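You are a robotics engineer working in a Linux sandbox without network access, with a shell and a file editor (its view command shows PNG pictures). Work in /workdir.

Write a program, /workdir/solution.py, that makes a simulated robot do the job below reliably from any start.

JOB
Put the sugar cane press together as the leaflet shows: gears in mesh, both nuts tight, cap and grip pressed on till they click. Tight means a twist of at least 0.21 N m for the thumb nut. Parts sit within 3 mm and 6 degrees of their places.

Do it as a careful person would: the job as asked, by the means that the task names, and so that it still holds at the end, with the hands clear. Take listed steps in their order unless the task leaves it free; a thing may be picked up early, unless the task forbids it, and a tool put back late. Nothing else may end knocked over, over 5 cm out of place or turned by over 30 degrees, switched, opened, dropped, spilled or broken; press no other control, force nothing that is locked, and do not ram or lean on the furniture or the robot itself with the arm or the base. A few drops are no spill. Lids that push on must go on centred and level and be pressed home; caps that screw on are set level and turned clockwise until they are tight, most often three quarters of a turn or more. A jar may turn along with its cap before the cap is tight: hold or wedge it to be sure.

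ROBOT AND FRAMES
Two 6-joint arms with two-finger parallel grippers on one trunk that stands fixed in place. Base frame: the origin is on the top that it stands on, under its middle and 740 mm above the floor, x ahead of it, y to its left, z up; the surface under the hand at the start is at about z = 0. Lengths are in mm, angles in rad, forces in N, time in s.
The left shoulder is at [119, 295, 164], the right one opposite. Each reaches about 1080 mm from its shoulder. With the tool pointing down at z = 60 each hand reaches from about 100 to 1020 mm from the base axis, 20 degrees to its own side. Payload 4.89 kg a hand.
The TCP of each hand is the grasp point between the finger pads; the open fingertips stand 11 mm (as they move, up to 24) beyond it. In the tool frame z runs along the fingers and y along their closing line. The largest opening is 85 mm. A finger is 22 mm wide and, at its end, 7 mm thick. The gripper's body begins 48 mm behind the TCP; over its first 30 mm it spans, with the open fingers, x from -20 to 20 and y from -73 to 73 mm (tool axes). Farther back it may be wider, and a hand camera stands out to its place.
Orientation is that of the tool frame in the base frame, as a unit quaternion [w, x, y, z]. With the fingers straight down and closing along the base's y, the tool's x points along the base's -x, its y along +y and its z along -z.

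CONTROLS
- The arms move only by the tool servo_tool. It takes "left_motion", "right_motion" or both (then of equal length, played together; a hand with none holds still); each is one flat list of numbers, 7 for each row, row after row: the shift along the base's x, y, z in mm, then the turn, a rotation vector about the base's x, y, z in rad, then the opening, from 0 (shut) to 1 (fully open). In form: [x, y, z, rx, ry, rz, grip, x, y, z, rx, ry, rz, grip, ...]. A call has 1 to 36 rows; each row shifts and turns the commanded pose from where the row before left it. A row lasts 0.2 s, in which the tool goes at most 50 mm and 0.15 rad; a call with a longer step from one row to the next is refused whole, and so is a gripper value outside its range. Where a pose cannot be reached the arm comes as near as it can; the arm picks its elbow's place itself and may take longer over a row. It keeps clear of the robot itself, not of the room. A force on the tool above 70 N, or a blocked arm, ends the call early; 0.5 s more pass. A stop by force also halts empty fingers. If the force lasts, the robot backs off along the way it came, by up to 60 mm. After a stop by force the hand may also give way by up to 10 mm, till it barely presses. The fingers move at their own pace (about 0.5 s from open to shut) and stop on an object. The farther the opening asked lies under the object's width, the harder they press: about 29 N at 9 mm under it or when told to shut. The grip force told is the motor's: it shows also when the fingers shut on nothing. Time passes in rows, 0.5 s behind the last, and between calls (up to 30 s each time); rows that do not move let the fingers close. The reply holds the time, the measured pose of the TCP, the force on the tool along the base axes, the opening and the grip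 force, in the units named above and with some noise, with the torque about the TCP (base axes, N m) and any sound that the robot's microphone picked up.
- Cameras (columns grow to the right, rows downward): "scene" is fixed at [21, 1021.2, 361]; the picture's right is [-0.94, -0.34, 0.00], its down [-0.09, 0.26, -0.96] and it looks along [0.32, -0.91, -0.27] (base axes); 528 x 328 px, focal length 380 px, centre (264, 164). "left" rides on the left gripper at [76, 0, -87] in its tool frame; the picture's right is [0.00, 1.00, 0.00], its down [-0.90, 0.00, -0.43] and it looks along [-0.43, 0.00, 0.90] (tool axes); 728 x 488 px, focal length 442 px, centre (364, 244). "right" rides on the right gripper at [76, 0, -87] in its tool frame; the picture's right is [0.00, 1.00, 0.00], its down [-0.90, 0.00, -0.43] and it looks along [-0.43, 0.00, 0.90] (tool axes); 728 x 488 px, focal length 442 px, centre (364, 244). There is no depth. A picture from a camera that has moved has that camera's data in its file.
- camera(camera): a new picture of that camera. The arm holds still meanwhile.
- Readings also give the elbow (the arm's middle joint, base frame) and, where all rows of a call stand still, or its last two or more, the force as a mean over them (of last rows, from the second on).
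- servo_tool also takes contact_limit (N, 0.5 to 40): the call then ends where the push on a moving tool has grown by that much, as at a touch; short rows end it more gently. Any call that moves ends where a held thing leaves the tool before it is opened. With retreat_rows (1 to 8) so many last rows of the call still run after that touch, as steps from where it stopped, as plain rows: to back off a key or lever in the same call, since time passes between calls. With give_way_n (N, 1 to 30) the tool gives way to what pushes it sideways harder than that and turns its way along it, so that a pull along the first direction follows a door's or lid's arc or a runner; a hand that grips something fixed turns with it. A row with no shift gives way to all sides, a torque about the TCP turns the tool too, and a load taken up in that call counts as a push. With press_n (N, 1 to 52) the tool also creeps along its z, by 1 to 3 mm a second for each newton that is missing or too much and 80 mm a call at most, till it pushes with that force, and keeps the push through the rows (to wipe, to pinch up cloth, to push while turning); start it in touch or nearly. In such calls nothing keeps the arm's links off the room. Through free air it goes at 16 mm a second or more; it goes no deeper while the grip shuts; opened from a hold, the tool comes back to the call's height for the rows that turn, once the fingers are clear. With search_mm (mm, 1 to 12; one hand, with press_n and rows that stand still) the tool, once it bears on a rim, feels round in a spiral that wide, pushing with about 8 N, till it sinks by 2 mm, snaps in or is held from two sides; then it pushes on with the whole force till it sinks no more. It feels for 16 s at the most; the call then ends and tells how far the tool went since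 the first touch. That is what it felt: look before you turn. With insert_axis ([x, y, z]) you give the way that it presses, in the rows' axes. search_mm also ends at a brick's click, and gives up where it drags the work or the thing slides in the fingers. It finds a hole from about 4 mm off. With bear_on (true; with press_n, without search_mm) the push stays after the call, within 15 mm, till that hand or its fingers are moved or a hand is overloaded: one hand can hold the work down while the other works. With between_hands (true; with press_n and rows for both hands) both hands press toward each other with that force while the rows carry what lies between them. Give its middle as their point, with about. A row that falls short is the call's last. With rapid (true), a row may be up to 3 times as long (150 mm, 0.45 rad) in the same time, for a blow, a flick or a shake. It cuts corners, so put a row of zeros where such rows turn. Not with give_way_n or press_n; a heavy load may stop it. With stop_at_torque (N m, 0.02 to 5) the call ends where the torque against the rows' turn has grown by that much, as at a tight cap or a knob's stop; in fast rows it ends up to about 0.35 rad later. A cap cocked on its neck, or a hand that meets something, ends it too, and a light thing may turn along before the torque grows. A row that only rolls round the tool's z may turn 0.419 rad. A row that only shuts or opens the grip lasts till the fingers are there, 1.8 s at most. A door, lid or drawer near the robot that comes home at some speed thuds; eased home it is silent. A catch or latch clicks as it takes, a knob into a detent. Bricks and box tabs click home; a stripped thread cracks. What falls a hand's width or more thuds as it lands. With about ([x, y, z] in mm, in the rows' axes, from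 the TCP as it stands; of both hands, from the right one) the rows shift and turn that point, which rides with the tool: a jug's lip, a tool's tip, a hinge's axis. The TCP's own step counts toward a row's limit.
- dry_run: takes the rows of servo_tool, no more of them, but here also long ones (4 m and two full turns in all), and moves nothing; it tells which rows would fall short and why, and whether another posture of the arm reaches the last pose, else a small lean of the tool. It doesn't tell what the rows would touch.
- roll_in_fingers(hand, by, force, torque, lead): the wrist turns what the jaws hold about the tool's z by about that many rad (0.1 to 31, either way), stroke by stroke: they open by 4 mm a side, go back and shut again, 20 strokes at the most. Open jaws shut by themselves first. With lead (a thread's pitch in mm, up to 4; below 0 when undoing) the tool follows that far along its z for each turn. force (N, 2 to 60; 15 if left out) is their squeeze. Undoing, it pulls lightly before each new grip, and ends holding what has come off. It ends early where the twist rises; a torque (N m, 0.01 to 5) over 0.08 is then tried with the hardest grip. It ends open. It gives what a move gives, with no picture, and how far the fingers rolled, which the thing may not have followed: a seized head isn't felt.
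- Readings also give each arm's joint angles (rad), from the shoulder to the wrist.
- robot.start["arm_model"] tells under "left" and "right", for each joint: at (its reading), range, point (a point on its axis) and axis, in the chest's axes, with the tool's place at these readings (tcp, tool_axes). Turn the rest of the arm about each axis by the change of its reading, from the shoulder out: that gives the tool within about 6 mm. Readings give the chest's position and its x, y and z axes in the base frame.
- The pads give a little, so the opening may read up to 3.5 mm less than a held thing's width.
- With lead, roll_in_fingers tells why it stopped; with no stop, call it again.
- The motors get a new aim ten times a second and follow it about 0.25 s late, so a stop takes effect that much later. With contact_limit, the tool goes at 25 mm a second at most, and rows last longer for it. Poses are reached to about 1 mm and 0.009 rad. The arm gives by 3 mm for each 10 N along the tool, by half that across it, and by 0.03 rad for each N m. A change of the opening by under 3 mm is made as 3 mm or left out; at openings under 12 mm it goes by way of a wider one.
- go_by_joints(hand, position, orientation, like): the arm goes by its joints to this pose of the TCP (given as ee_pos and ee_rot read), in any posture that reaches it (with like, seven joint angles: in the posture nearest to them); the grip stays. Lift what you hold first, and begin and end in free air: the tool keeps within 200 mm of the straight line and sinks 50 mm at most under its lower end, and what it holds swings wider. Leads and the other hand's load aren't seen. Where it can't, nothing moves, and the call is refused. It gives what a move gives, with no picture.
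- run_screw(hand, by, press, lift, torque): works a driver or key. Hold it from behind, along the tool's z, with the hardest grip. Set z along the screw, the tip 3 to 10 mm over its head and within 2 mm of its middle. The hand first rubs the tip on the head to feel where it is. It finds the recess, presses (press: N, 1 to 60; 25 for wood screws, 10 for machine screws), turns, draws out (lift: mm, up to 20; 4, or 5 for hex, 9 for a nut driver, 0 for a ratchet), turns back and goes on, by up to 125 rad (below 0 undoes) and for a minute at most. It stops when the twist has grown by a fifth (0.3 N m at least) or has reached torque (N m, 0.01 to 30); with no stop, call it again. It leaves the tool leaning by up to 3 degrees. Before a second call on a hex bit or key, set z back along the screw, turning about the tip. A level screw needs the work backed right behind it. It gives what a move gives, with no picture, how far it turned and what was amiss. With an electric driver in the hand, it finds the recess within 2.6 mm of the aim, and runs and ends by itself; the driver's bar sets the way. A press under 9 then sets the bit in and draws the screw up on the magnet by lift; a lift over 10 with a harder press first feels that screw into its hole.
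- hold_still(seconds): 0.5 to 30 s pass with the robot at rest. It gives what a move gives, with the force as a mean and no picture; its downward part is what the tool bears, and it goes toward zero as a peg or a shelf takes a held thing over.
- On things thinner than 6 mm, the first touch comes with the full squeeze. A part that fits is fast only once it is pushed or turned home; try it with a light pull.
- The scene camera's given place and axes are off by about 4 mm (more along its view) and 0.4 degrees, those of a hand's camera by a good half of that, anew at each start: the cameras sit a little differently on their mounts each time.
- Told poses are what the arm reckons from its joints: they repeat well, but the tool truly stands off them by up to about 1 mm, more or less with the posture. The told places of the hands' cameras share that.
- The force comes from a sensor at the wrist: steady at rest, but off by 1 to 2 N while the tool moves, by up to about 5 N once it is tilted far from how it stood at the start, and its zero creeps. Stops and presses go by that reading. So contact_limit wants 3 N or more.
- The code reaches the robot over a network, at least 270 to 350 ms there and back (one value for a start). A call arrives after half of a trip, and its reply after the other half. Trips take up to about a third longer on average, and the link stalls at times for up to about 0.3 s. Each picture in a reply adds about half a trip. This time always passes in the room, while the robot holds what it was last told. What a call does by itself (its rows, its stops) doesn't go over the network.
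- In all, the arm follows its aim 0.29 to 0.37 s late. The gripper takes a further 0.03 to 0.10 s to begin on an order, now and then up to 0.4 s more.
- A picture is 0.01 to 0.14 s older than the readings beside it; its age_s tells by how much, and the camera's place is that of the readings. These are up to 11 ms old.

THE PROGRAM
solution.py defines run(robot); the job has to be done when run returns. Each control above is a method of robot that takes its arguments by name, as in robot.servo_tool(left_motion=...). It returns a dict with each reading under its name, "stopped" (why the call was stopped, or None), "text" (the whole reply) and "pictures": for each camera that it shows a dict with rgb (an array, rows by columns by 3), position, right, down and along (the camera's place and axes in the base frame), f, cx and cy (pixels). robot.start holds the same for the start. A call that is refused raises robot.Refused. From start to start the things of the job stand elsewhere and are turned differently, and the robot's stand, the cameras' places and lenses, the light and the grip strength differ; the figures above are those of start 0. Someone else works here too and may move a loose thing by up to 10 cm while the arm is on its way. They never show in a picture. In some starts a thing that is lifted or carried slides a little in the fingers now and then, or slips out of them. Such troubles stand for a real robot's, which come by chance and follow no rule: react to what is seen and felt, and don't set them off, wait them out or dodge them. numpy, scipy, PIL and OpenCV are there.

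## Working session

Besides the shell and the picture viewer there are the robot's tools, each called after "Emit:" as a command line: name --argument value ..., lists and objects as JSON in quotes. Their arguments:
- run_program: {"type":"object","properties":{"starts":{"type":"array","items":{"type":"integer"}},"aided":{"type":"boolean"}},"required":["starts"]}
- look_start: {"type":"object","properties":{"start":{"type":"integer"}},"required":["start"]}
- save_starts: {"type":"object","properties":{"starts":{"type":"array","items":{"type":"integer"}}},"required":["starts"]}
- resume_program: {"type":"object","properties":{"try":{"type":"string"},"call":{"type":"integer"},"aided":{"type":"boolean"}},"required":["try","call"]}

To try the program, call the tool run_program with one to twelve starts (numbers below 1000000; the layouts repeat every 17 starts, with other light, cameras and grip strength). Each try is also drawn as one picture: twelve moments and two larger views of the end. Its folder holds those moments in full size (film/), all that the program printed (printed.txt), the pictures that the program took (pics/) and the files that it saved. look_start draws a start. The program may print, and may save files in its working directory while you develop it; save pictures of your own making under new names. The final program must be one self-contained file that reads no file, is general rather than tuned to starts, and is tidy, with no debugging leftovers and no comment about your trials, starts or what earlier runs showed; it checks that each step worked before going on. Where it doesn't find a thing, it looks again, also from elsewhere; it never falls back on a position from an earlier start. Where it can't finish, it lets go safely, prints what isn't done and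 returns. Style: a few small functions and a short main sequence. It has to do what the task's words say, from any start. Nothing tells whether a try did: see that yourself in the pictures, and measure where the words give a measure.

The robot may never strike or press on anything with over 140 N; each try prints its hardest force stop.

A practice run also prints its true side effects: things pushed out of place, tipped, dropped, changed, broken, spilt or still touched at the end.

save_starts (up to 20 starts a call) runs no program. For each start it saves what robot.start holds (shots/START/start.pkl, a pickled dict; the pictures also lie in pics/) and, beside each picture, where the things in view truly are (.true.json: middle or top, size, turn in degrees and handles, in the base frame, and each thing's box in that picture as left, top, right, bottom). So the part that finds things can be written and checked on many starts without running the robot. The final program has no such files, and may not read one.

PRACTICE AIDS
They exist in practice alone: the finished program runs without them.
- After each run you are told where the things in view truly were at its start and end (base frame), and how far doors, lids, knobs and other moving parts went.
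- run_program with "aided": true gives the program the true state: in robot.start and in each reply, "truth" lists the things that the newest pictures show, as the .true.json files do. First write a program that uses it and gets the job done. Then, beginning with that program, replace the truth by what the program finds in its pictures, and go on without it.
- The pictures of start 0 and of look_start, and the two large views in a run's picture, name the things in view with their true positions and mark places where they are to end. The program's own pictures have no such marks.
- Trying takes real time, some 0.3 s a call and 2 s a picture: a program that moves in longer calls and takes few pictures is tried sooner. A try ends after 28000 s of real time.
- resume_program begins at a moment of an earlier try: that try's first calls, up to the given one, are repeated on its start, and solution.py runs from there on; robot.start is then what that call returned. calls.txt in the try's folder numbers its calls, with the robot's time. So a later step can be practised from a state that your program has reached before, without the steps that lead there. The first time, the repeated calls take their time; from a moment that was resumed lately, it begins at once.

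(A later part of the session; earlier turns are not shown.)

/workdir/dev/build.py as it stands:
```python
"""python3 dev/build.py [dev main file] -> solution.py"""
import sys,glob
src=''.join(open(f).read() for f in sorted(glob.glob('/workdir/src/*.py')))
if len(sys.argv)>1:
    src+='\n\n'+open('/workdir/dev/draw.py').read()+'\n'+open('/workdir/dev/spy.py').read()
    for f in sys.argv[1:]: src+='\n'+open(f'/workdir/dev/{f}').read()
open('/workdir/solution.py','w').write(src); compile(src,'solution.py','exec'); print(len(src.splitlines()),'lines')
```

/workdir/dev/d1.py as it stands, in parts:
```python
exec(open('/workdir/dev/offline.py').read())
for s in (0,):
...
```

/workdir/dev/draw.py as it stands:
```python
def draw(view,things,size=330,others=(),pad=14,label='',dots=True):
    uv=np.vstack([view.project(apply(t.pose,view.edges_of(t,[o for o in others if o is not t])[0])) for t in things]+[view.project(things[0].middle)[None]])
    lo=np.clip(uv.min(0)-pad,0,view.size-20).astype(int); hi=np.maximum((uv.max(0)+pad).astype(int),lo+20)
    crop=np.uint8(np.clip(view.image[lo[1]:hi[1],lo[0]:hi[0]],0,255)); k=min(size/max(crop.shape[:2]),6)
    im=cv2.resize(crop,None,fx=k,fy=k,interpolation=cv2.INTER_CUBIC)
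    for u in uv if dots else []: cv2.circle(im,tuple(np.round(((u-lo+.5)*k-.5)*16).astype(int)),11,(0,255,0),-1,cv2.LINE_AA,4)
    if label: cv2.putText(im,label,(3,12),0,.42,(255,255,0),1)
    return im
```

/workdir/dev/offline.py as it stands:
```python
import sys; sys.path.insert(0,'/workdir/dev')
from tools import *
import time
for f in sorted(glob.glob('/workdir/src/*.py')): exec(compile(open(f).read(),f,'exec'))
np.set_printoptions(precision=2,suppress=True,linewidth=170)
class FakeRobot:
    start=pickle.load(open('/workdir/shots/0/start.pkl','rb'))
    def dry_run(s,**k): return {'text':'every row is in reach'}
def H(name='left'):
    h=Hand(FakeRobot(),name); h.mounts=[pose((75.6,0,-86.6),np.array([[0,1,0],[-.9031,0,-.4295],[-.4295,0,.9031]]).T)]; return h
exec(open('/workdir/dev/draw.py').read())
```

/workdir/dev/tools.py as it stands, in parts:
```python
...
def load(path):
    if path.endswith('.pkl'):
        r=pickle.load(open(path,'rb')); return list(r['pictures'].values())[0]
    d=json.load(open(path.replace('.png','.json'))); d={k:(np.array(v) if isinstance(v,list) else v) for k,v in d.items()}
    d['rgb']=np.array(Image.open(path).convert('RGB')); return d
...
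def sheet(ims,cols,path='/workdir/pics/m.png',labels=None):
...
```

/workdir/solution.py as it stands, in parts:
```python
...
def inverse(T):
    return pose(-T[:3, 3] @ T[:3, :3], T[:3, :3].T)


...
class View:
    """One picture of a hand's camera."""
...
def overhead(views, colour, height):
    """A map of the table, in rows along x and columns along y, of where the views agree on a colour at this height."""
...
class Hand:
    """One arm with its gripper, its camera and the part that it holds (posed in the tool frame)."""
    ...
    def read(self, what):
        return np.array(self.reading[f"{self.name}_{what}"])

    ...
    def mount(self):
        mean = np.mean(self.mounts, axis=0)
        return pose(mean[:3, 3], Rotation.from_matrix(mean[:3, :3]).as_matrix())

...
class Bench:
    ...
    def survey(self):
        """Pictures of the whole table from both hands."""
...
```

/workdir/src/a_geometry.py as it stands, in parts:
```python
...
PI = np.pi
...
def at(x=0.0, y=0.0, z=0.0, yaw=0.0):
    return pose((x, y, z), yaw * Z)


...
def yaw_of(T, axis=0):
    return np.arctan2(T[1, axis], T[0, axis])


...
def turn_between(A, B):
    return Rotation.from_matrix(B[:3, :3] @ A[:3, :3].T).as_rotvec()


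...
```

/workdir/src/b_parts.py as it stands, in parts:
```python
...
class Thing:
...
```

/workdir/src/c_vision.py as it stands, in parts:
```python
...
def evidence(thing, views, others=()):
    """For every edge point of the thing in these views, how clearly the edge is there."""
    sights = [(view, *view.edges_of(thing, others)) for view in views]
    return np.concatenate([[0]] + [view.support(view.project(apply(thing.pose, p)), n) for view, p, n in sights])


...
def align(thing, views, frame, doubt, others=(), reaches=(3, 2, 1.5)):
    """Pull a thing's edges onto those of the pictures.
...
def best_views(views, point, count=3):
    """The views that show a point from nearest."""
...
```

Emit:
run_program --starts '[6,7,8,9,10,11,12,13,14,15,16]' --aided true

```text
start 6: the program ran to its end; ended at 105 s after 48 calls; force stops 0; side effects: none; picture: runs/012_start6/film.png
truly, at the start (base frame, mm): juice pan middle [388.0, -390.0, 8.0], turned -84.0 degrees; side roller middle [528.0, -76.0, 58.0], turned -87.0 degrees; drive roller middle [579.0, 313.0, 67.0], turned 100.0 degrees; side roller middle [539.0, 6.0, 58.0], turned -19.0 degrees; spacer tube middle [390.0, 239.0, 52.0], turned -96.0 degrees; spacer tube middle [384.0, 179.0, 52.0], turned -96.0 degrees; top plate middle [578.0, -412.0, 5.0], turned 62.0 degrees; bronze bushing middle [272.0, 28.0, 7.0], turned 151.0 degrees; gear wheel middle [276.0, 443.0, 7.0], turned 51.0 degrees; bronze bushing middle [266.0, -467.0, 7.0], turned -8.0 degrees; gear wheel middle [287.0, 329.0, 7.0], turned 176.0 degrees; gear wheel middle [298.0, 100.0, 7.0], turned 86.0 degrees; press crank middle [270.0, -60.0, 20.0], turned 20.0 degrees; thumb nut middle [165.0, 97.0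, 7.0], turned -27.0 degrees; thumb nut middle [462.0, -129.0, 7.0], turned -66.0 degrees; crank grip middle [247.0, -132.0, 13.0], turned -16.0 degrees
truly, at the end (base frame, mm): juice pan middle [388.0, -390.0, 8.0], turned -84.0 degrees; side roller middle [528.0, -76.0, 58.0], turned -87.0 degrees; drive roller middle [579.0, 313.0, 67.0], turned 100.0 degrees; side roller middle [539.0, 6.0, 58.0], turned -19.0 degrees; spacer tube middle [390.0, 239.0, 52.0], turned -96.0 degrees; spacer tube middle [384.0, 179.0, 52.0], turned -96.0 degrees; top plate middle [578.0, -412.0, 5.0], turned 62.0 degrees; bronze bushing middle [272.0, 28.0, 7.0], turned 151.0 degrees; gear wheel middle [276.0, 443.0, 7.0], turned 51.0 degrees; bronze bushing middle [266.0, -467.0, 7.0], turned -8.0 degrees; gear wheel middle [287.0, 329.0, 7.0], turned 176.0 degrees; gear wheel middle [298.0, 100.0, 7.0], turned 86.0 degrees; press crank middle [270.0, -60.0, 20.0], turned 20.0 degrees; thumb nut middle [462.0, -129.0, 7.0], turned -66.0 degrees; crank grip middle [247.0, -132.0, 13.0], turned -16.0 degrees; shaft cap middle [476.0, -29.0, 8.0], turned 97.0 degrees

start 7: the program ran to its end; ended at 100 s after 48 calls; force stops 0; side effects: none; picture: runs/012_start7/film.png
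truly, at the start (base frame, mm): juice pan middle [413.0, -364.0, 8.0], turned -84.0 degrees; side roller middle [701.0, 268.0, 58.0], turned -55.0 degrees; drive roller middle [155.0, 62.0, 67.0], turned -51.0 degrees; side roller middle [601.0, 307.0, 58.0], turned -116.0 degrees; spacer tube middle [403.0, 239.0, 52.0], turned -77.0 degrees; washer middle [377.0, 346.0, 18.0], turned -77.0 degrees; spacer tube middle [417.0, 181.0, 52.0], turned -77.0 degrees; washer middle [389.0, 297.0, 18.0], turned -77.0 degrees; top plate middle [526.0, -332.0, 5.0], turned -87.0 degrees; bronze bushing middle [545.0, -5.0, 7.0], turned 150.0 degrees; gear wheel middle [434.0, 487.0, 7.0], turned -35.0 degrees; bronze bushing middle [212.0, -149.0, 7.0], turned -66.0 degrees; gear wheel middle [229.0, 344.0, 7.0], turned -49.0 degrees; bronze bushing middle [501.0, -160.0, 7.0], turned 178.0 degrees; gear wheel middle [493.0, 96.0, 7.0], turned 171.0 degrees; press crank middle [270.0, -51.0, 20.0], turned 129.0 degrees
truly, at the end (base frame, mm): juice pan middle [413.0, -364.0, 8.0], turned -84.0 degrees; side roller middle [701.0, 268.0, 58.0], turned -55.0 degrees; drive roller middle [155.0, 62.0, 67.0], turned -51.0 degrees; side roller middle [601.0, 307.0, 58.0], turned -116.0 degrees; spacer tube middle [403.0, 239.0, 52.0], turned -77.0 degrees; washer middle [377.0, 346.0, 18.0], turned -77.0 degrees; spacer tube middle [417.0, 181.0, 52.0], turned -77.0 degrees; washer middle [389.0, 297.0, 18.0], turned -77.0 degrees; top plate middle [526.0, -332.0, 5.0], turned -87.0 degrees; bronze bushing middle [545.0, -5.0, 7.0], turned 150.0 degrees; gear wheel middle [434.0, 487.0, 7.0], turned -35.0 degrees; bronze bushing middle [212.0, -149.0, 7.0], turned -66.0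 degrees; gear wheel middle [229.0, 344.0, 7.0], turned -49.0 degrees; bronze bushing middle [501.0, -160.0, 7.0], turned 178.0 degrees; gear wheel middle [493.0, 96.0, 7.0], turned 171.0 degrees; press crank middle [270.0, -51.0, 20.0], turned 129.0 degrees

start 8: the program ran to its end; ended at 102 s after 48 calls; force stops 0; side effects: none; picture: runs/012_start8/film.png
truly, at the start (base frame, mm): side roller middle [299.0, 398.0, 58.0], turned -20.0 degrees; drive roller middle [580.0, 201.0, 23.0], turned -159.0 degrees; side roller middle [527.0, 103.0, 58.0], turned 149.0 degrees; spacer tube middle [395.0, 381.0, 52.0], turned -83.0 degrees; spacer tube middle [402.0, 321.0, 52.0], turned -83.0 degrees; top plate middle [577.0, -332.0, 5.0], turned -87.0 degrees; bronze bushing middle [457.0, 32.0, 7.0], turned -164.0 degrees; gear wheel middle [288.0, 204.0, 7.0], turned 107.0 degrees; bronze bushing middle [342.0, -240.0, 7.0], turned -52.0 degrees; bronze bushing middle [312.0, 53.0, 7.0], turned 84.0 degrees; gear wheel middle [282.0, 290.0, 7.0], turned 94.0 degrees; press crank middle [413.0, -342.0, 20.0], turned -97.0 degrees; thumb nut middle [219.0, 89.0, 7.0], turned -92.0 degrees; thumb nut middle [354.0, -180.0, 7.0], turned -49.0 degrees; crank grip middle [188.0, -363.0, 13.0], turned -83.0 degrees; shaft cap middle [276.0, -294.0, 8.0], turned -146.0 degrees
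truly, at the end (base frame, mm): juice pan middle [110.0, -181.0, 8.0], turned -68.0 degrees; drive roller middle [580.0, 201.0, 23.0], turned -159.0 degrees; side roller middle [527.0, 103.0, 58.0], turned 149.0 degrees; spacer tube middle [402.0, 321.0, 52.0], turned -83.0 degrees; top plate middle [577.0, -332.0, 5.0], turned -87.0 degrees; bronze bushing middle [457.0, 32.0, 7.0], turned -164.0 degrees; gear wheel middle [288.0, 204.0, 7.0], turned 107.0 degrees; bronze bushing middle [342.0, -240.0, 7.0], turned -52.0 degrees; gear wheel middle [93.0, 194.0, 7.0], turned 6.0 degrees; bronze bushing middle [312.0, 53.0, 7.0], turned 84.0 degrees; press crank middle [413.0, -342.0, 20.0], turned -97.0 degrees; thumb nut middle [354.0, -180.0, 7.0], turned -49.0 degrees; crank grip middle [188.0, -363.0, 13.0], turned -83.0 degrees; shaft cap middle [276.0, -294.0, 8.0], turned -146.0 degrees; leaflet middle [714.0, 50.0, 133.0], turned -90.0 degrees; parts board middle [392.0, 405.0, 13.0], turned -83.0 degrees

start 9: the program ran to its end; ended at 99 s after 48 calls; force stops 0; side effects: none; picture: runs/012_start9/film.png
truly, at the start (base frame, mm): juice pan middle [352.0, -270.0, 8.0], turned -87.0 degrees; side roller middle [272.0, 528.0, 58.0], turned -97.0 degrees; drive roller middle [439.0, 157.0, 67.0], turned -94.0 degrees; side roller middle [485.0, 315.0, 58.0], turned 109.0 degrees; spacer tube middle [311.0, 297.0, 52.0], turned -88.0 degrees; washer middle [306.0, 407.0, 18.0], turned -88.0 degrees; spacer tube middle [313.0, 237.0, 52.0], turned -88.0 degrees; washer middle [308.0, 357.0, 18.0], turned -88.0 degrees; top plate middle [448.0, -232.0, 5.0], turned 88.0 degrees; bronze bushing middle [191.0, 143.0, 7.0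], turned -119.0 degrees; gear wheel middle [219.0, 423.0, 7.0], turned -10.0 degrees; gear wheel middle [176.0, 293.0, 7.0], turned 167.0 degrees; gear wheel middle [405.0, 57.0, 7.0], turned -173.0 degrees; press crank middle [227.0, -462.0, 20.0], turned -83.0 degrees; thumb nut middle [357.0, -35.0, 7.0], turned -32.0 degrees; crank grip middle [174.0, -256.0, 13.0], turned -61.0 degrees
truly, at the end (base frame, mm): juice pan middle [352.0, -270.0, 8.0], turned -87.0 degrees; side roller middle [272.0, 528.0, 58.0], turned -97.0 degrees; drive roller middle [439.0, 157.0, 67.0], turned -94.0 degrees; side roller middle [485.0, 315.0, 58.0], turned 109.0 degrees; spacer tube middle [311.0, 297.0, 52.0], turned -88.0 degrees; washer middle [306.0, 407.0, 18.0], turned -88.0 degrees; spacer tube middle [313.0, 237.0, 52.0], turned -88.0 degrees; washer middle [308.0, 357.0, 18.0], turned -88.0 degrees; top plate middle [448.0, -232.0, 5.0], turned 88.0 degrees; bronze bushing middle [191.0, 143.0, 7.0], turned -119.0 degrees; gear wheel middle [219.0, 423.0, 7.0], turned -10.0 degrees; bronze bushing middle [119.0, -108.0, 7.0], turned -1.0 degrees; gear wheel middle [176.0, 293.0, 7.0], turned 167.0 degrees; gear wheel middle [405.0, 57.0, 7.0], turned -173.0 degrees; press crank middle [227.0, -462.0, 20.0], turned -83.0 degrees; thumb nut middle [357.0, -35.0, 7.0], turned -32.0 degrees

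start 10: the program ran to its end; ended at 107 s after 48 calls; force stops 0; side effects: none; picture: runs/012_start10/film.png
truly, at the start (base frame, mm): side roller middle [323.0, 320.0, 58.0], turned -160.0 degrees; drive roller middle [493.0, 44.0, 67.0], turned -84.0 degrees; side roller middle [559.0, 265.0, 58.0], turned -37.0 degrees; spacer tube middle [323.0, 470.0, 52.0], turned -83.0 degrees; washer middle [310.0, 579.0, 18.0], turned -83.0 degrees; spacer tube middle [330.0, 410.0, 52.0], turned -83.0 degrees; washer middle [316.0, 529.0, 18.0], turned -83.0 degrees; top plate middle [475.0, -146.0, 5.0], turned -68.0 degrees; bronze bushing middle [226.0, 399.0, 7.0], turned -178.0 degrees; gear wheel middle [465.0, 663.0, 7.0], turned -50.0 degrees; bronze bushing middle [346.0, -104.0, 7.0], turned -98.0 degrees; gear wheel middle [240.0, 320.0, 7.0], turned 177.0 degrees; bronze bushing middle [247.0, 221.0, 7.0], turned 62.0 degrees; gear wheel middle [451.0, 305.0, 7.0], turned -7.0 degrees; press crank middle [520.0, 159.0, 20.0], turned 0.0 degrees; thumb nut middle [485.0, 237.0, 7.0], turned -145.0 degrees
truly, at the end (base frame, mm): juice pan middle [165.0, -247.0, 8.0], turned 97.0 degrees; side roller middle [323.0, 320.0, 58.0], turned -160.0 degrees; drive roller middle [493.0, 44.0, 67.0], turned -84.0 degrees; side roller middle [559.0, 265.0, 58.0], turned -37.0 degrees; spacer tube middle [323.0, 470.0, 52.0], turned -83.0 degrees; washer middle [310.0, 579.0, 18.0], turned -83.0 degrees; spacer tube middle [330.0, 410.0, 52.0], turned -83.0 degrees; washer middle [316.0, 529.0, 18.0], turned -83.0 degrees; top plate middle [475.0, -146.0, 5.0], turned -68.0 degrees; bronze bushing middle [226.0, 399.0, 7.0],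 turned -178.0 degrees; gear wheel middle [465.0, 663.0, 7.0], turned -50.0 degrees; bronze bushing middle [346.0, -104.0, 7.0], turned -98.0 degrees; gear wheel middle [240.0, 320.0, 7.0], turned 177.0 degrees; bronze bushing middle [247.0, 221.0, 7.0], turned 62.0 degrees; gear wheel middle [451.0, 305.0, 7.0], turned -7.0 degrees; press crank middle [520.0, 159.0, 20.0], turned 0.0 degrees

start 11: the program ran to its end; ended at 104 s after 48 calls; force stops 0; side effects: none; picture: runs/012_start11/film.png
truly, at the start (base frame, mm): juice pan middle [404.0, -254.0, 8.0], turned -94.0 degrees; side roller middle [563.0, 456.0, 58.0], turned 177.0 degrees; drive roller middle [590.0, 361.0, 67.0], turned 112.0 degrees; side roller middle [229.0, 131.0, 58.0], turned 85.0 degrees; spacer tube middle [326.0, 333.0, 52.0], turned -92.0 degrees; washer middle [329.0, 443.0, 18.0], turned -92.0 degrees; spacer tube middle [324.0, 273.0, 52.0], turned -92.0 degrees; washer middle [328.0, 393.0, 18.0], turned -92.0 degrees; top plate middle [504.0, -248.0, 5.0], turned -88.0 degrees; bronze bushing middle [503.0, 106.0, 7.0], turned -169.0 degrees; gear wheel middle [218.0, 440.0, 7.0], turned -57.0 degrees; bronze bushing middle [410.0, -106.0, 7.0], turned 114.0 degrees; gear wheel middle [417.0, 200.0, 7.0], turned -80.0 degrees; bronze bushing middle [179.0, -210.0, 7.0], turned 86.0 degrees; press crank middle [86.0, -171.0, 20.0], turned -83.0 degrees; thumb nut middle [446.0, 5.0, 7.0], turned 172.0 degrees
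truly, at the end (base frame, mm): juice pan middle [404.0, -254.0, 8.0], turned -94.0 degrees; side roller middle [563.0, 456.0, 58.0], turned 177.0 degrees; drive roller middle [590.0, 361.0, 67.0], turned 112.0 degrees; side roller middle [229.0, 131.0, 58.0], turned 85.0 degrees; spacer tube middle [326.0, 333.0, 52.0], turned -92.0 degrees; washer middle [329.0, 443.0, 18.0], turned -92.0 degrees; spacer tube middle [324.0, 273.0, 52.0], turned -92.0 degrees; washer middle [328.0, 393.0, 18.0], turned -92.0 degrees; top plate middle [504.0, -248.0, 5.0], turned -88.0 degrees; bronze bushing middle [503.0, 106.0, 7.0], turned -169.0 degrees; gear wheel middle [218.0, 440.0, 7.0], turned -57.0 degrees; bronze bushing middle [410.0, -106.0, 7.0], turned 114.0 degrees; gear wheel middle [417.0, 200.0, 7.0], turned -80.0 degrees; press crank middle [86.0, -171.0, 20.0], turned -83.0 degrees; thumb nut middle [446.0, 5.0, 7.0], turned 172.0 degrees; thumb nut middle [502.0, -9.0, 7.0], turned -118.0 degrees

start 12: the program crashed; ended at 82 s after 41 calls; force stops 0; side effects: none; picture: runs/012_start12/film.png
truly, at the start (base frame, mm): juice pan middle [414.0, -208.0, 8.0], turned -68.0 degrees; side roller middle [628.0, 291.0, 23.0], turned 107.0 degrees; drive roller middle [180.0, 357.0, 67.0], turned 108.0 degrees; side roller middle [583.0, 436.0, 58.0], turned -121.0 degrees; spacer tube middle [393.0, 371.0, 52.0], turned -91.0 degrees; washer middle [394.0, 481.0, 18.0], turned -91.0 degrees; spacer tube middle [392.0, 311.0, 52.0], turned -91.0 degrees; washer middle [393.0, 431.0, 18.0], turned -91.0 degrees; top plate middle [613.0, -336.0, 5.0], turned 63.0 degrees; bronze bushing middle [275.0, 195.0, 7.0], turned -175.0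 degrees; gear wheel middle [304.0, 380.0, 7.0], turned -32.0 degrees; bronze bushing middle [230.0, 6.0, 7.0], turned 50.0 degrees; gear wheel middle [305.0, 599.0, 7.0], turned 118.0 degrees; gear wheel middle [144.0, 34.0, 7.0], turned 155.0 degrees; thumb nut middle [507.0, 158.0, 7.0], turned 25.0 degrees; thumb nut middle [500.0, 50.0, 7.0], turned 57.0 degrees
truly, at the end (base frame, mm): juice pan middle [414.0, -208.0, 8.0], turned -68.0 degrees; side roller middle [628.0, 291.0, 23.0], turned 107.0 degrees; drive roller middle [180.0, 357.0, 67.0], turned 108.0 degrees; side roller middle [583.0, 436.0, 58.0], turned -121.0 degrees; spacer tube middle [393.0, 371.0, 52.0], turned -91.0 degrees; washer middle [394.0, 481.0, 18.0], turned -91.0 degrees; spacer tube middle [392.0, 311.0, 52.0], turned -91.0 degrees; washer middle [393.0, 431.0, 18.0], turned -91.0 degrees; top plate middle [613.0, -336.0, 5.0], turned 63.0 degrees; bronze bushing middle [275.0, 195.0, 7.0], turned -175.0 degrees; gear wheel middle [304.0, 380.0, 7.0], turned -32.0 degrees; bronze bushing middle [230.0, 6.0, 7.0], turned 50.0 degrees; gear wheel middle [305.0, 599.0, 7.0], turned 118.0 degrees; bronze bushing middle [407.0, -426.0, 7.0], turned 157.0 degrees; gear wheel middle [144.0, 34.0, 7.0], turned 155.0 degrees; press crank middle [111.0, -121.0, 20.0], turned -139.0 degrees
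Traceback (most recent call last):
  File "solution.py", line 773, in run
    bench.look_from(hand,base.pose@at(z=z,yaw=yaw)@DOWN)
    ~~~~~~~~~~~~~~~^^^^^^^^^^^^^^^^^^^^^^^^^^^^^^^^^^^^^
  File "solution.py", line 712, in look_from
    self.travel(hand, tool)
    ~~~~~~~~~~~^^^^^^^^^^^^
  File "solution.py", line 698, in travel
    raise Trouble(f"the {hand.name} hand did not get where it was sent ({stopped or 'out of reach'})")
<run_path>.Trouble: the left hand did not get where it was sent (out of reach)

start 13: the program ran to its end; ended at 99 s after 48 calls; force stops 0; side effects: none; picture: runs/012_start13/film.png
truly, at the start (base frame, mm): juice pan middle [413.0, -387.0, 8.0], turned -75.0 degrees; side roller middle [600.0, 241.0, 58.0], turned 20.0 degrees; drive roller middle [468.0, 79.0, 67.0], turned -21.0 degrees; side roller middle [701.0, 254.0, 58.0], turned -138.0 degrees; spacer tube middle [407.0, 272.0, 52.0], turned -78.0 degrees; washer middle [385.0, 380.0, 18.0], turned -78.0 degrees; spacer tube middle [420.0, 213.0, 52.0], turned -78.0 degrees; washer middle [395.0, 331.0, 18.0], turned -78.0 degrees; top plate middle [539.0, -398.0, 5.0], turned -92.0 degrees; bronze bushing middle [497.0, -111.0, 7.0], turned 47.0 degrees; gear wheel middle [303.0, 223.0, 7.0], turned -15.0 degrees; bronze bushing middle [473.0, -14.0, 7.0], turned -93.0 degrees; gear wheel middle [170.0, 291.0, 7.0], turned -46.0 degrees; bronze bushing middle [491.0, -219.0, 7.0], turned 127.0 degrees; gear wheel middle [146.0, 86.0, 7.0], turned 166.0 degrees; press crank middle [164.0, -332.0, 20.0], turned 83.0 degrees
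truly, at the end (base frame, mm): juice pan middle [413.0, -387.0, 8.0], turned -75.0 degrees; side roller middle [600.0, 241.0, 58.0], turned 20.0 degrees; drive roller middle [468.0, 79.0, 67.0], turned -21.0 degrees; side roller middle [701.0, 254.0, 58.0], turned -138.0 degrees; spacer tube middle [407.0, 272.0, 52.0], turned -78.0 degrees; washer middle [385.0, 380.0, 18.0], turned -78.0 degrees; spacer tube middle [420.0, 213.0, 52.0], turned -78.0 degrees; washer middle [395.0, 331.0, 18.0], turned -78.0 degrees; top plate middle [539.0, -398.0, 5.0], turned -92.0 degrees; bronze bushing middle [497.0, -111.0, 7.0], turned 47.0 degrees; gear wheel middle [303.0, 223.0, 7.0], turned -15.0 degrees; bronze bushing middle [473.0, -14.0, 7.0], turned -93.0 degrees; gear wheel middle [170.0, 291.0, 7.0], turned -46.0 degrees; bronze bushing middle [491.0, -219.0, 7.0], turned 127.0 degrees; gear wheel middle [146.0, 86.0, 7.0], turned 166.0 degrees; press crank middle [164.0, -332.0, 20.0], turned 83.0 degrees

start 14: the program ran to its end; ended at 104 s after 48 calls; force stops 0; side effects: none; picture: runs/012_start14/film.png
truly, at the start (base frame, mm): juice pan middle [276.0, -371.0, 8.0], turned 45.0 degrees; side roller middle [621.0, 366.0, 23.0], turned 109.0 degrees; drive roller middle [483.0, 93.0, 67.0], turned 150.0 degrees; side roller middle [350.0, 479.0, 58.0], turned 122.0 degrees; spacer tube middle [357.0, 233.0, 52.0], turned -90.0 degrees; washer middle [358.0, 343.0, 18.0], turned -90.0 degrees; spacer tube middle [357.0, 173.0, 52.0], turned -90.0 degrees; washer middle [358.0, 293.0, 18.0], turned -90.0 degrees; top plate middle [305.0, -566.0, 5.0], turned -165.0 degrees; bronze bushing middle [274.0, -204.0, 7.0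], turned -14.0 degrees; gear wheel middle [240.0, 160.0, 7.0], turned 48.0 degrees; bronze bushing middle [149.0, -1.0, 7.0], turned 116.0 degrees; gear wheel middle [158.0, 227.0, 7.0], turned 90.0 degrees; bronze bushing middle [435.0, -277.0, 7.0], turned 63.0 degrees; gear wheel middle [201.0, -137.0, 7.0], turned -130.0 degrees; press crank middle [524.0, -179.0, 20.0], turned -13.0 degrees
truly, at the end (base frame, mm): juice pan middle [276.0, -371.0, 8.0], turned 45.0 degrees; side roller middle [621.0, 366.0, 23.0], turned 109.0 degrees; drive roller middle [483.0, 93.0, 67.0], turned 150.0 degrees; side roller middle [350.0, 479.0, 58.0], turned 122.0 degrees; spacer tube middle [357.0, 233.0, 52.0], turned -90.0 degrees; washer middle [358.0, 343.0, 18.0], turned -90.0 degrees; spacer tube middle [357.0, 173.0, 52.0], turned -90.0 degrees; washer middle [358.0, 293.0, 18.0], turned -90.0 degrees; top plate middle [305.0, -566.0, 5.0], turned -165.0 degrees; bronze bushing middle [274.0, -204.0, 7.0], turned -14.0 degrees; gear wheel middle [240.0, 160.0, 7.0], turned 48.0 degrees; bronze bushing middle [149.0, -1.0, 7.0], turned 116.0 degrees; gear wheel middle [158.0, 227.0, 7.0], turned 90.0 degrees; bronze bushing middle [435.0, -277.0, 7.0], turned 63.0 degrees; gear wheel middle [201.0, -137.0, 7.0], turned -130.0 degrees; press crank middle [524.0, -179.0, 20.0], turned -13.0 degrees

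start 15: the program ran to its end; ended at 103 s after 48 calls; force stops 0; side effects: none; picture: runs/012_start15/film.png
truly, at the start (base frame, mm): juice pan middle [362.0, -377.0, 8.0], turned 88.0 degrees; side roller middle [574.0, 253.0, 58.0], turned -179.0 degrees; drive roller middle [575.0, 376.0, 67.0], turned -177.0 degrees; spacer tube middle [400.0, 241.0, 52.0], turned -99.0 degrees; spacer tube middle [390.0, 181.0, 52.0], turned -99.0 degrees; top plate middle [578.0, -452.0, 5.0], turned 77.0 degrees; bronze bushing middle [444.0, -236.0, 7.0], turned 178.0 degrees; gear wheel middle [450.0, 462.0, 7.0], turned -74.0 degrees; bronze bushing middle [174.0, -342.0, 7.0], turned 170.0 degrees; bronze bushing middle [261.0, -109.0, 7.0], turned -35.0 degrees; gear wheel middle [512.0, 5.0, 7.0], turned 178.0 degrees; press crank middle [285.0, -525.0, 20.0], turned 163.0 degrees; thumb nut middle [486.0, -87.0, 7.0], turned -138.0 degrees; crank grip middle [210.0, -266.0, 13.0], turned 129.0 degrees; roller holder middle [500.0, 270.0, 10.0], turned -90.0 degrees; leaflet middle [714.0, -36.0, 133.0], turned -90.0 degrees
truly, at the end (base frame, mm): juice pan middle [362.0, -377.0, 8.0], turned 88.0 degrees; side roller middle [574.0, 253.0, 58.0], turned -179.0 degrees; drive roller middle [575.0, 376.0, 67.0], turned -177.0 degrees; spacer tube middle [400.0, 241.0, 52.0], turned -99.0 degrees; spacer tube middle [390.0, 181.0, 52.0], turned -99.0 degrees; top plate middle [578.0, -452.0, 5.0], turned 77.0 degrees; bronze bushing middle [444.0, -236.0, 7.0], turned 178.0 degrees; gear wheel middle [450.0, 462.0, 7.0], turned -74.0 degrees; bronze bushing middle [174.0, -342.0, 7.0], turned 170.0 degrees; bronze bushing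 middle [261.0, -109.0, 7.0], turned -35.0 degrees; gear wheel middle [512.0, 5.0, 7.0], turned 178.0 degrees; press crank middle [285.0, -525.0, 20.0], turned 163.0 degrees; thumb nut middle [486.0, -87.0, 7.0], turned -138.0 degrees; crank grip middle [210.0, -266.0, 13.0], turned 129.0 degrees; leaflet middle [714.0, -36.0, 133.0], turned -90.0 degrees; parts board middle [404.0, 265.0, 13.0], turned -99.0 degrees

start 16: the program crashed; ended at 84 s after 41 calls; force stops 0; side effects: none; picture: runs/012_start16/film.png
truly, at the start (base frame, mm): juice pan middle [428.0, -314.0, 8.0], turned -84.0 degrees; side roller middle [635.0, 315.0, 58.0], turned -11.0 degrees; drive roller middle [499.0, 103.0, 67.0], turned -104.0 degrees; side roller middle [228.0, 153.0, 58.0], turned 111.0 degrees; spacer tube middle [395.0, 367.0, 52.0], turned -94.0 degrees; washer middle [402.0, 477.0, 18.0], turned -94.0 degrees; spacer tube middle [391.0, 308.0, 52.0], turned -94.0 degrees; washer middle [399.0, 427.0, 18.0], turned -94.0 degrees; top plate middle [536.0, -237.0, 5.0], turned -95.0 degrees; bronze bushing middle [223.0, -169.0, 7.0], turned 43.0 degrees; gear wheel middle [277.0, 518.0, 7.0], turned 173.0 degrees; bronze bushing middle [478.0, -29.0, 7.0], turned -9.0 degrees; gear wheel middle [216.0, 232.0, 7.0], turned -163.0 degrees; bronze bushing middle [293.0, 16.0, 7.0], turned -13.0 degrees; gear wheel middle [215.0, 322.0, 7.0], turned 41.0 degrees; press crank middle [218.0, -284.0, 20.0], turned 85.0 degrees
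truly, at the end (base frame, mm): juice pan middle [428.0, -314.0, 8.0], turned -84.0 degrees; side roller middle [635.0, 315.0, 58.0], turned -11.0 degrees; drive roller middle [499.0, 103.0, 67.0], turned -104.0 degrees; side roller middle [228.0, 153.0, 58.0], turned 111.0 degrees; spacer tube middle [395.0, 367.0, 52.0], turned -94.0 degrees; washer middle [402.0, 477.0, 18.0], turned -94.0 degrees; spacer tube middle [391.0, 308.0, 52.0], turned -94.0 degrees; washer middle [399.0, 427.0, 18.0], turned -94.0 degrees; top plate middle [536.0, -237.0, 5.0], turned -95.0 degrees; bronze bushing middle [223.0, -169.0, 7.0], turned 43.0 degrees; gear wheel middle [277.0, 518.0, 7.0], turned 173.0 degrees; bronze bushing middle [478.0, -29.0, 7.0], turned -9.0 degrees; gear wheel middle [216.0, 232.0, 7.0], turned -163.0 degrees; bronze bushing middle [293.0, 16.0, 7.0], turned -13.0 degrees; gear wheel middle [215.0, 322.0, 7.0], turned 41.0 degrees; press crank middle [218.0, -284.0, 20.0], turned 85.0 degrees
Traceback (most recent call last):
  File "solution.py", line 773, in run
    bench.look_from(hand,base.pose@at(z=z,yaw=yaw)@DOWN)
    ~~~~~~~~~~~~~~~^^^^^^^^^^^^^^^^^^^^^^^^^^^^^^^^^^^^^
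  File "solution.py", line 712, in look_from
    self.travel(hand, tool)
    ~~~~~~~~~~~^^^^^^^^^^^^
  File "solution.py", line 698, in travel
    raise Trouble(f"the {hand.name} hand did not get where it was sent ({stopped or 'out of reach'})")
<run_path>.Trouble: the left hand did not get where it was sent (out of reach)
```

```bash
cd /workdir
cat runs/011_start0/log.txt; cat > dev/data.py <<'E'
exec(open('/workdir/dev/offline.py').read())
def data(s):
    S=pickle.load(open(glob.glob(f'/workdir/runs/01[12]_start{s}/survey.pkl')[0],'rb'))
    hs={n:Hand(FakeRobot(),n) for n in('left','right')}; views=[]; truth=[]
    for v in S:
        h=hs[v['hand']]; h.reading=v['reading']; w=View(v['pic'],h); h.mounts.append(inverse(h.tool)@w.told); views.append(w)
        for t in v['truth']:
            if not any(u['name']==t['name'] and np.linalg.norm(np.subtract(u['centre'],t['centre']))<3 for u in truth): truth.append(t)
    return hs,views,truth
E
cat > dev/t.py <<'E'
exec(open('/workdir/dev/data.py').read())
ims=[]
for s in range(6):
    hs,views,truth=data(s)
    print(s,len(truth),[(t['name'],t['centre'],t['size'],t['yaw']) for t in truth if t['name'] in('leaflet',) or 'base' in t['name'] or 'rack' in t['name']])
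    print(np.std([m[:3,3] for m in hs['left'].mounts],0),hs['left'].mount[:3,3])
    ims.append(np.uint8(255*overhead(views[:12],'paper',0))[::-1,::-1])
sheet(ims,2)
E
python3 dev/t.py
```

```text
[[ -0.01  -1.     0.   378.56]
 [  1.    -0.01   0.    49.4 ]
 [  0.     0.     1.     0.  ]
 [  0.     0.     0.     1.  ]]
0 18 []
[0.25 0.18 0.16] [ 75.76  -0.23 -86.84]
1 20 []
[0.26 0.22 0.08] [ 75.27  -0.07 -86.81]
2 16 []
[0.31 0.29 0.15] [ 75.78   0.42 -86.65]
3 16 []
[0.19 0.25 0.2 ] [ 75.67  -0.36 -86.66]
4 19 []
[0.25 0.19 0.18] [ 75.33   0.1  -86.88]
5 19 []
[0.32 0.31 0.16] [ 75.96   0.23 -86.68]
```

View /workdir/pics/m.png

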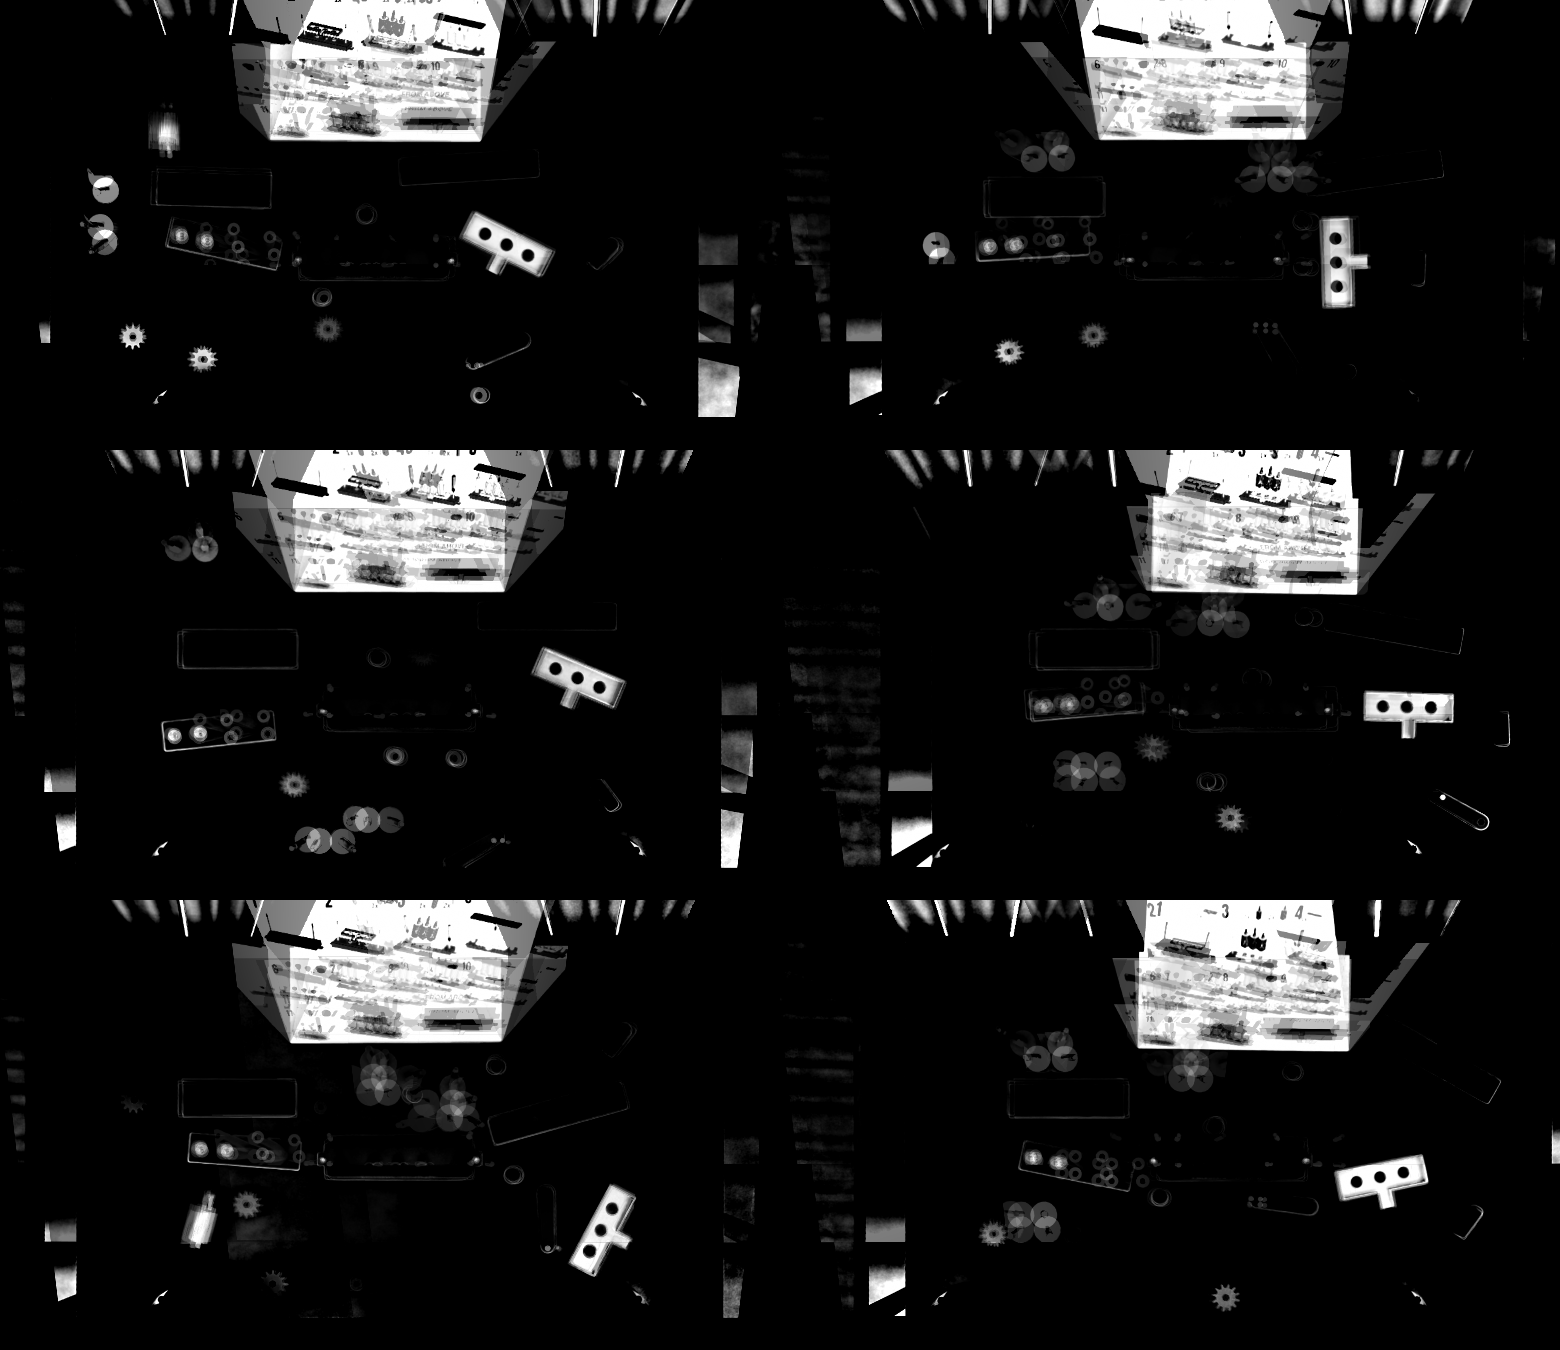

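```bash
cd /workdir; for s in 12 16; do cat runs/012_start$s/log.txt; tail -4 runs/012_start$s/calls.txt; done; for s in 1 2 3 4 5; do head -2 runs/011_start$s/log.txt | awk '{printf "%s ", $NF}'; echo; done;  for s in 6 7 8 9 10 11 13 14 15; do head -2 runs/012_start$s/log.txt | tr '\n' ' '; echo; done
```

```text
[[   0.51   -0.86    0.    611.08]
 [   0.86    0.51    0.   -341.42]
 [   0.      0.      1.      0.  ]
 [   0.      0.      0.      1.  ]]
38 73.4 s servo_tool
39 73.7 s camera
40 77.6 s servo_tool
41 81.8 s servo_tool
[[   0.09   -1.      0.    524.58]
 [   1.      0.09    0.   -239.07]
 [   0.      0.      1.      0.  ]
 [   0.      0.      0.      1.  ]]
38 74.9 s servo_tool
39 75.3 s camera
40 79.5 s servo_tool
41 84.2 s servo_tool
381.58] -43.77] 
378.05] 0.48] 
379.82] -143.63] 
380.85] -0.89] 
378.72] -99.93] 
[[ -0.    -1.     0.   376.78]  [  1.    -0.     0.   -48.92] 
[[  0.01  -1.     0.   377.67]  [  1.     0.01   0.   -49.94] 
[[ -0.    -1.     0.   378.63]  [  1.    -0.     0.    49.27] 
[[  0.03  -1.     0.   281.3 ]  [  1.     0.03   0.    -2.6 ] 
[[ -0.    -1.     0.   378.39]  [  1.    -0.     0.   148.59] 
[[ -0.    -1.     0.   327.98]  [  1.    -0.     0.    48.89] 
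[[ -0.    -1.     0.   379.66]  [  1.    -0.     0.   -47.93] 
[[  0.    -1.     0.   380.12]  [  1.     0.     0.   -51.36] 
[[ -0.    -1.     0.   378.49]  [  1.    -0.     0.   -50.18] 
```

View /workdir/runs/012_start12/film.png

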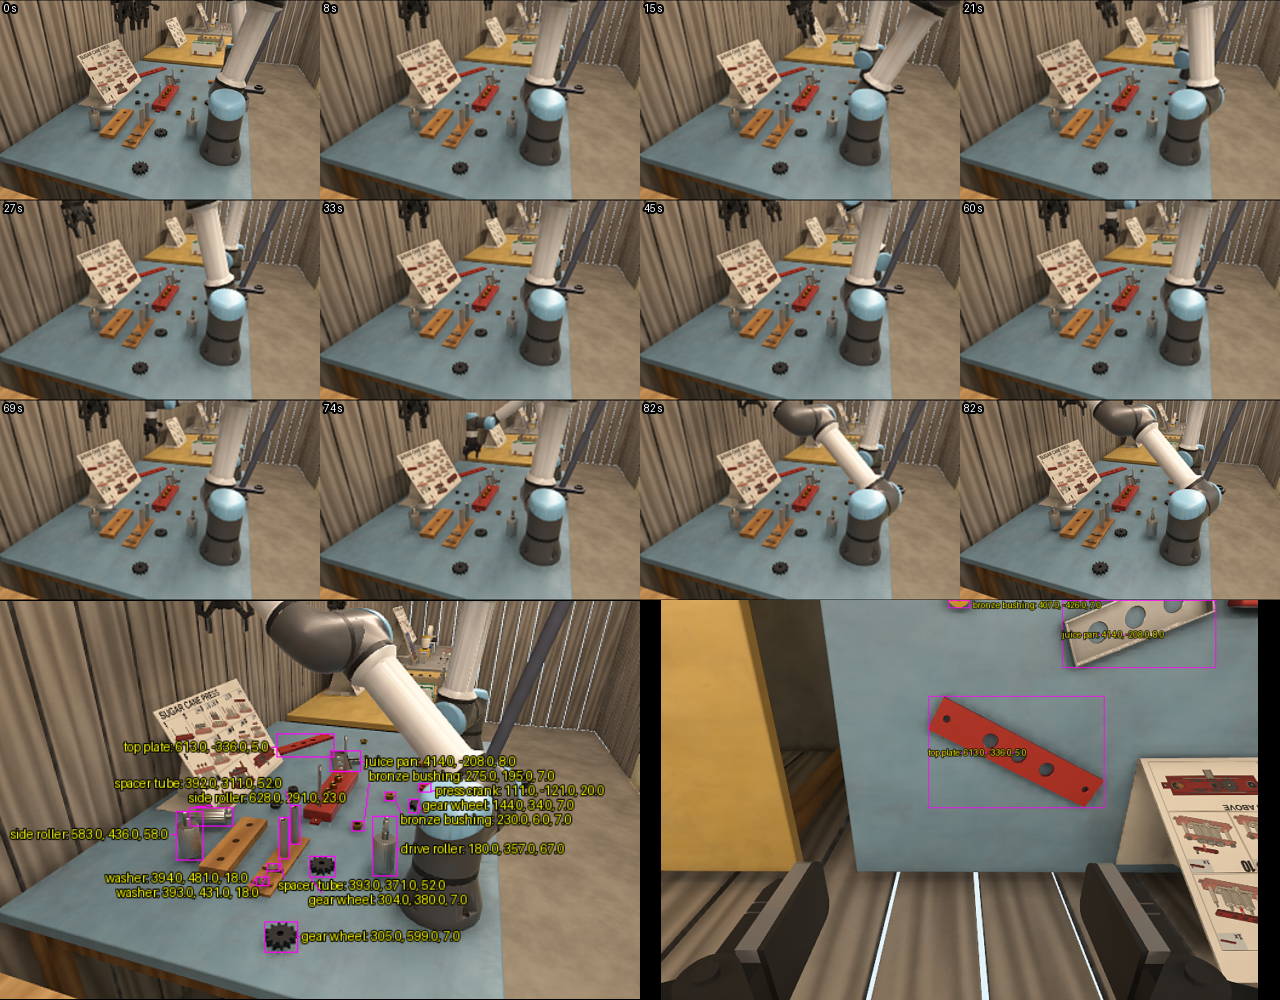

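```bash
cd /workdir; cat > dev/t.py <<'E'
exec(open('/workdir/dev/data.py').read())
ims=[]
for s in (0,4):
    hs,views,truth=data(s)
    base=Thing('base',at(380,50 if s==0 else 0,0,-PI/2))
    for n,close in (('right',views[12:16]),('left',views[16:])):
        h=hs[n]; far=best_views([v for v in views[:12] if v.hand is h],base.middle,2)
        t=time.time()
        b=Thing('base',align(base,far,base.pose,(3,3,0,0,0,.02))[0])
        T,c=align(b,close+far,b.pose,(3,3,0,0,0,.02,3,3,3,.01,.01,.01),reaches=(8,6,4,3,2,1.5))
        h.correction=c; b=Thing('base',T)
        print(s,n,T[:3,3],np.degrees(yaw_of(T)),c[:3,3],1000*turn_between(np.eye(4),c),[round(evidence(b,[v]).mean(),2) for v in close+far],time.time()-t)
        if s==0: ims+=[draw(v,[b],780) for v in (close[1],close[3])]
sheet(ims,2)
E
python3 dev/t.py
```

```text
0 right [380.35  50.28   0.  ] -89.99603276573663 [ 0.42  1.46 -3.22] [-1.9   3.77  0.61] [np.float64(0.67), np.float64(0.65), np.float64(0.68), np.float64(0.65), np.float64(0.69), np.float64(0.63)] 1.623948097229004
0 left [379.68  49.65   0.  ] -90.06449202230147 [ 0.74 -1.06 -1.46] [-0.5  -1.11 -4.  ] [np.float64(0.72), np.float64(0.67), np.float64(0.73), np.float64(0.66), np.float64(0.71), np.float64(0.68)] 1.891871452331543
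4 right [380.3   -0.57   0.  ] -90.06324259237755 [ 1.47 -0.89 -1.02] [ 0.43 -1.65  2.8 ] [np.float64(0.68), np.float64(0.66), np.float64(0.66), np.float64(0.63), np.float64(0.7), np.float64(0.63)] 1.8570778369903564
4 left [380.36  -0.16   0.  ] -90.08333788931414 [-0.28 -0.05 -4.61] [-1.71 -1.9   0.37] [np.float64(0.74), np.float64(0.69), np.float64(0.72), np.float64(0.66), np.float64(0.73), np.float64(0.7)] 1.4179620742797852
```

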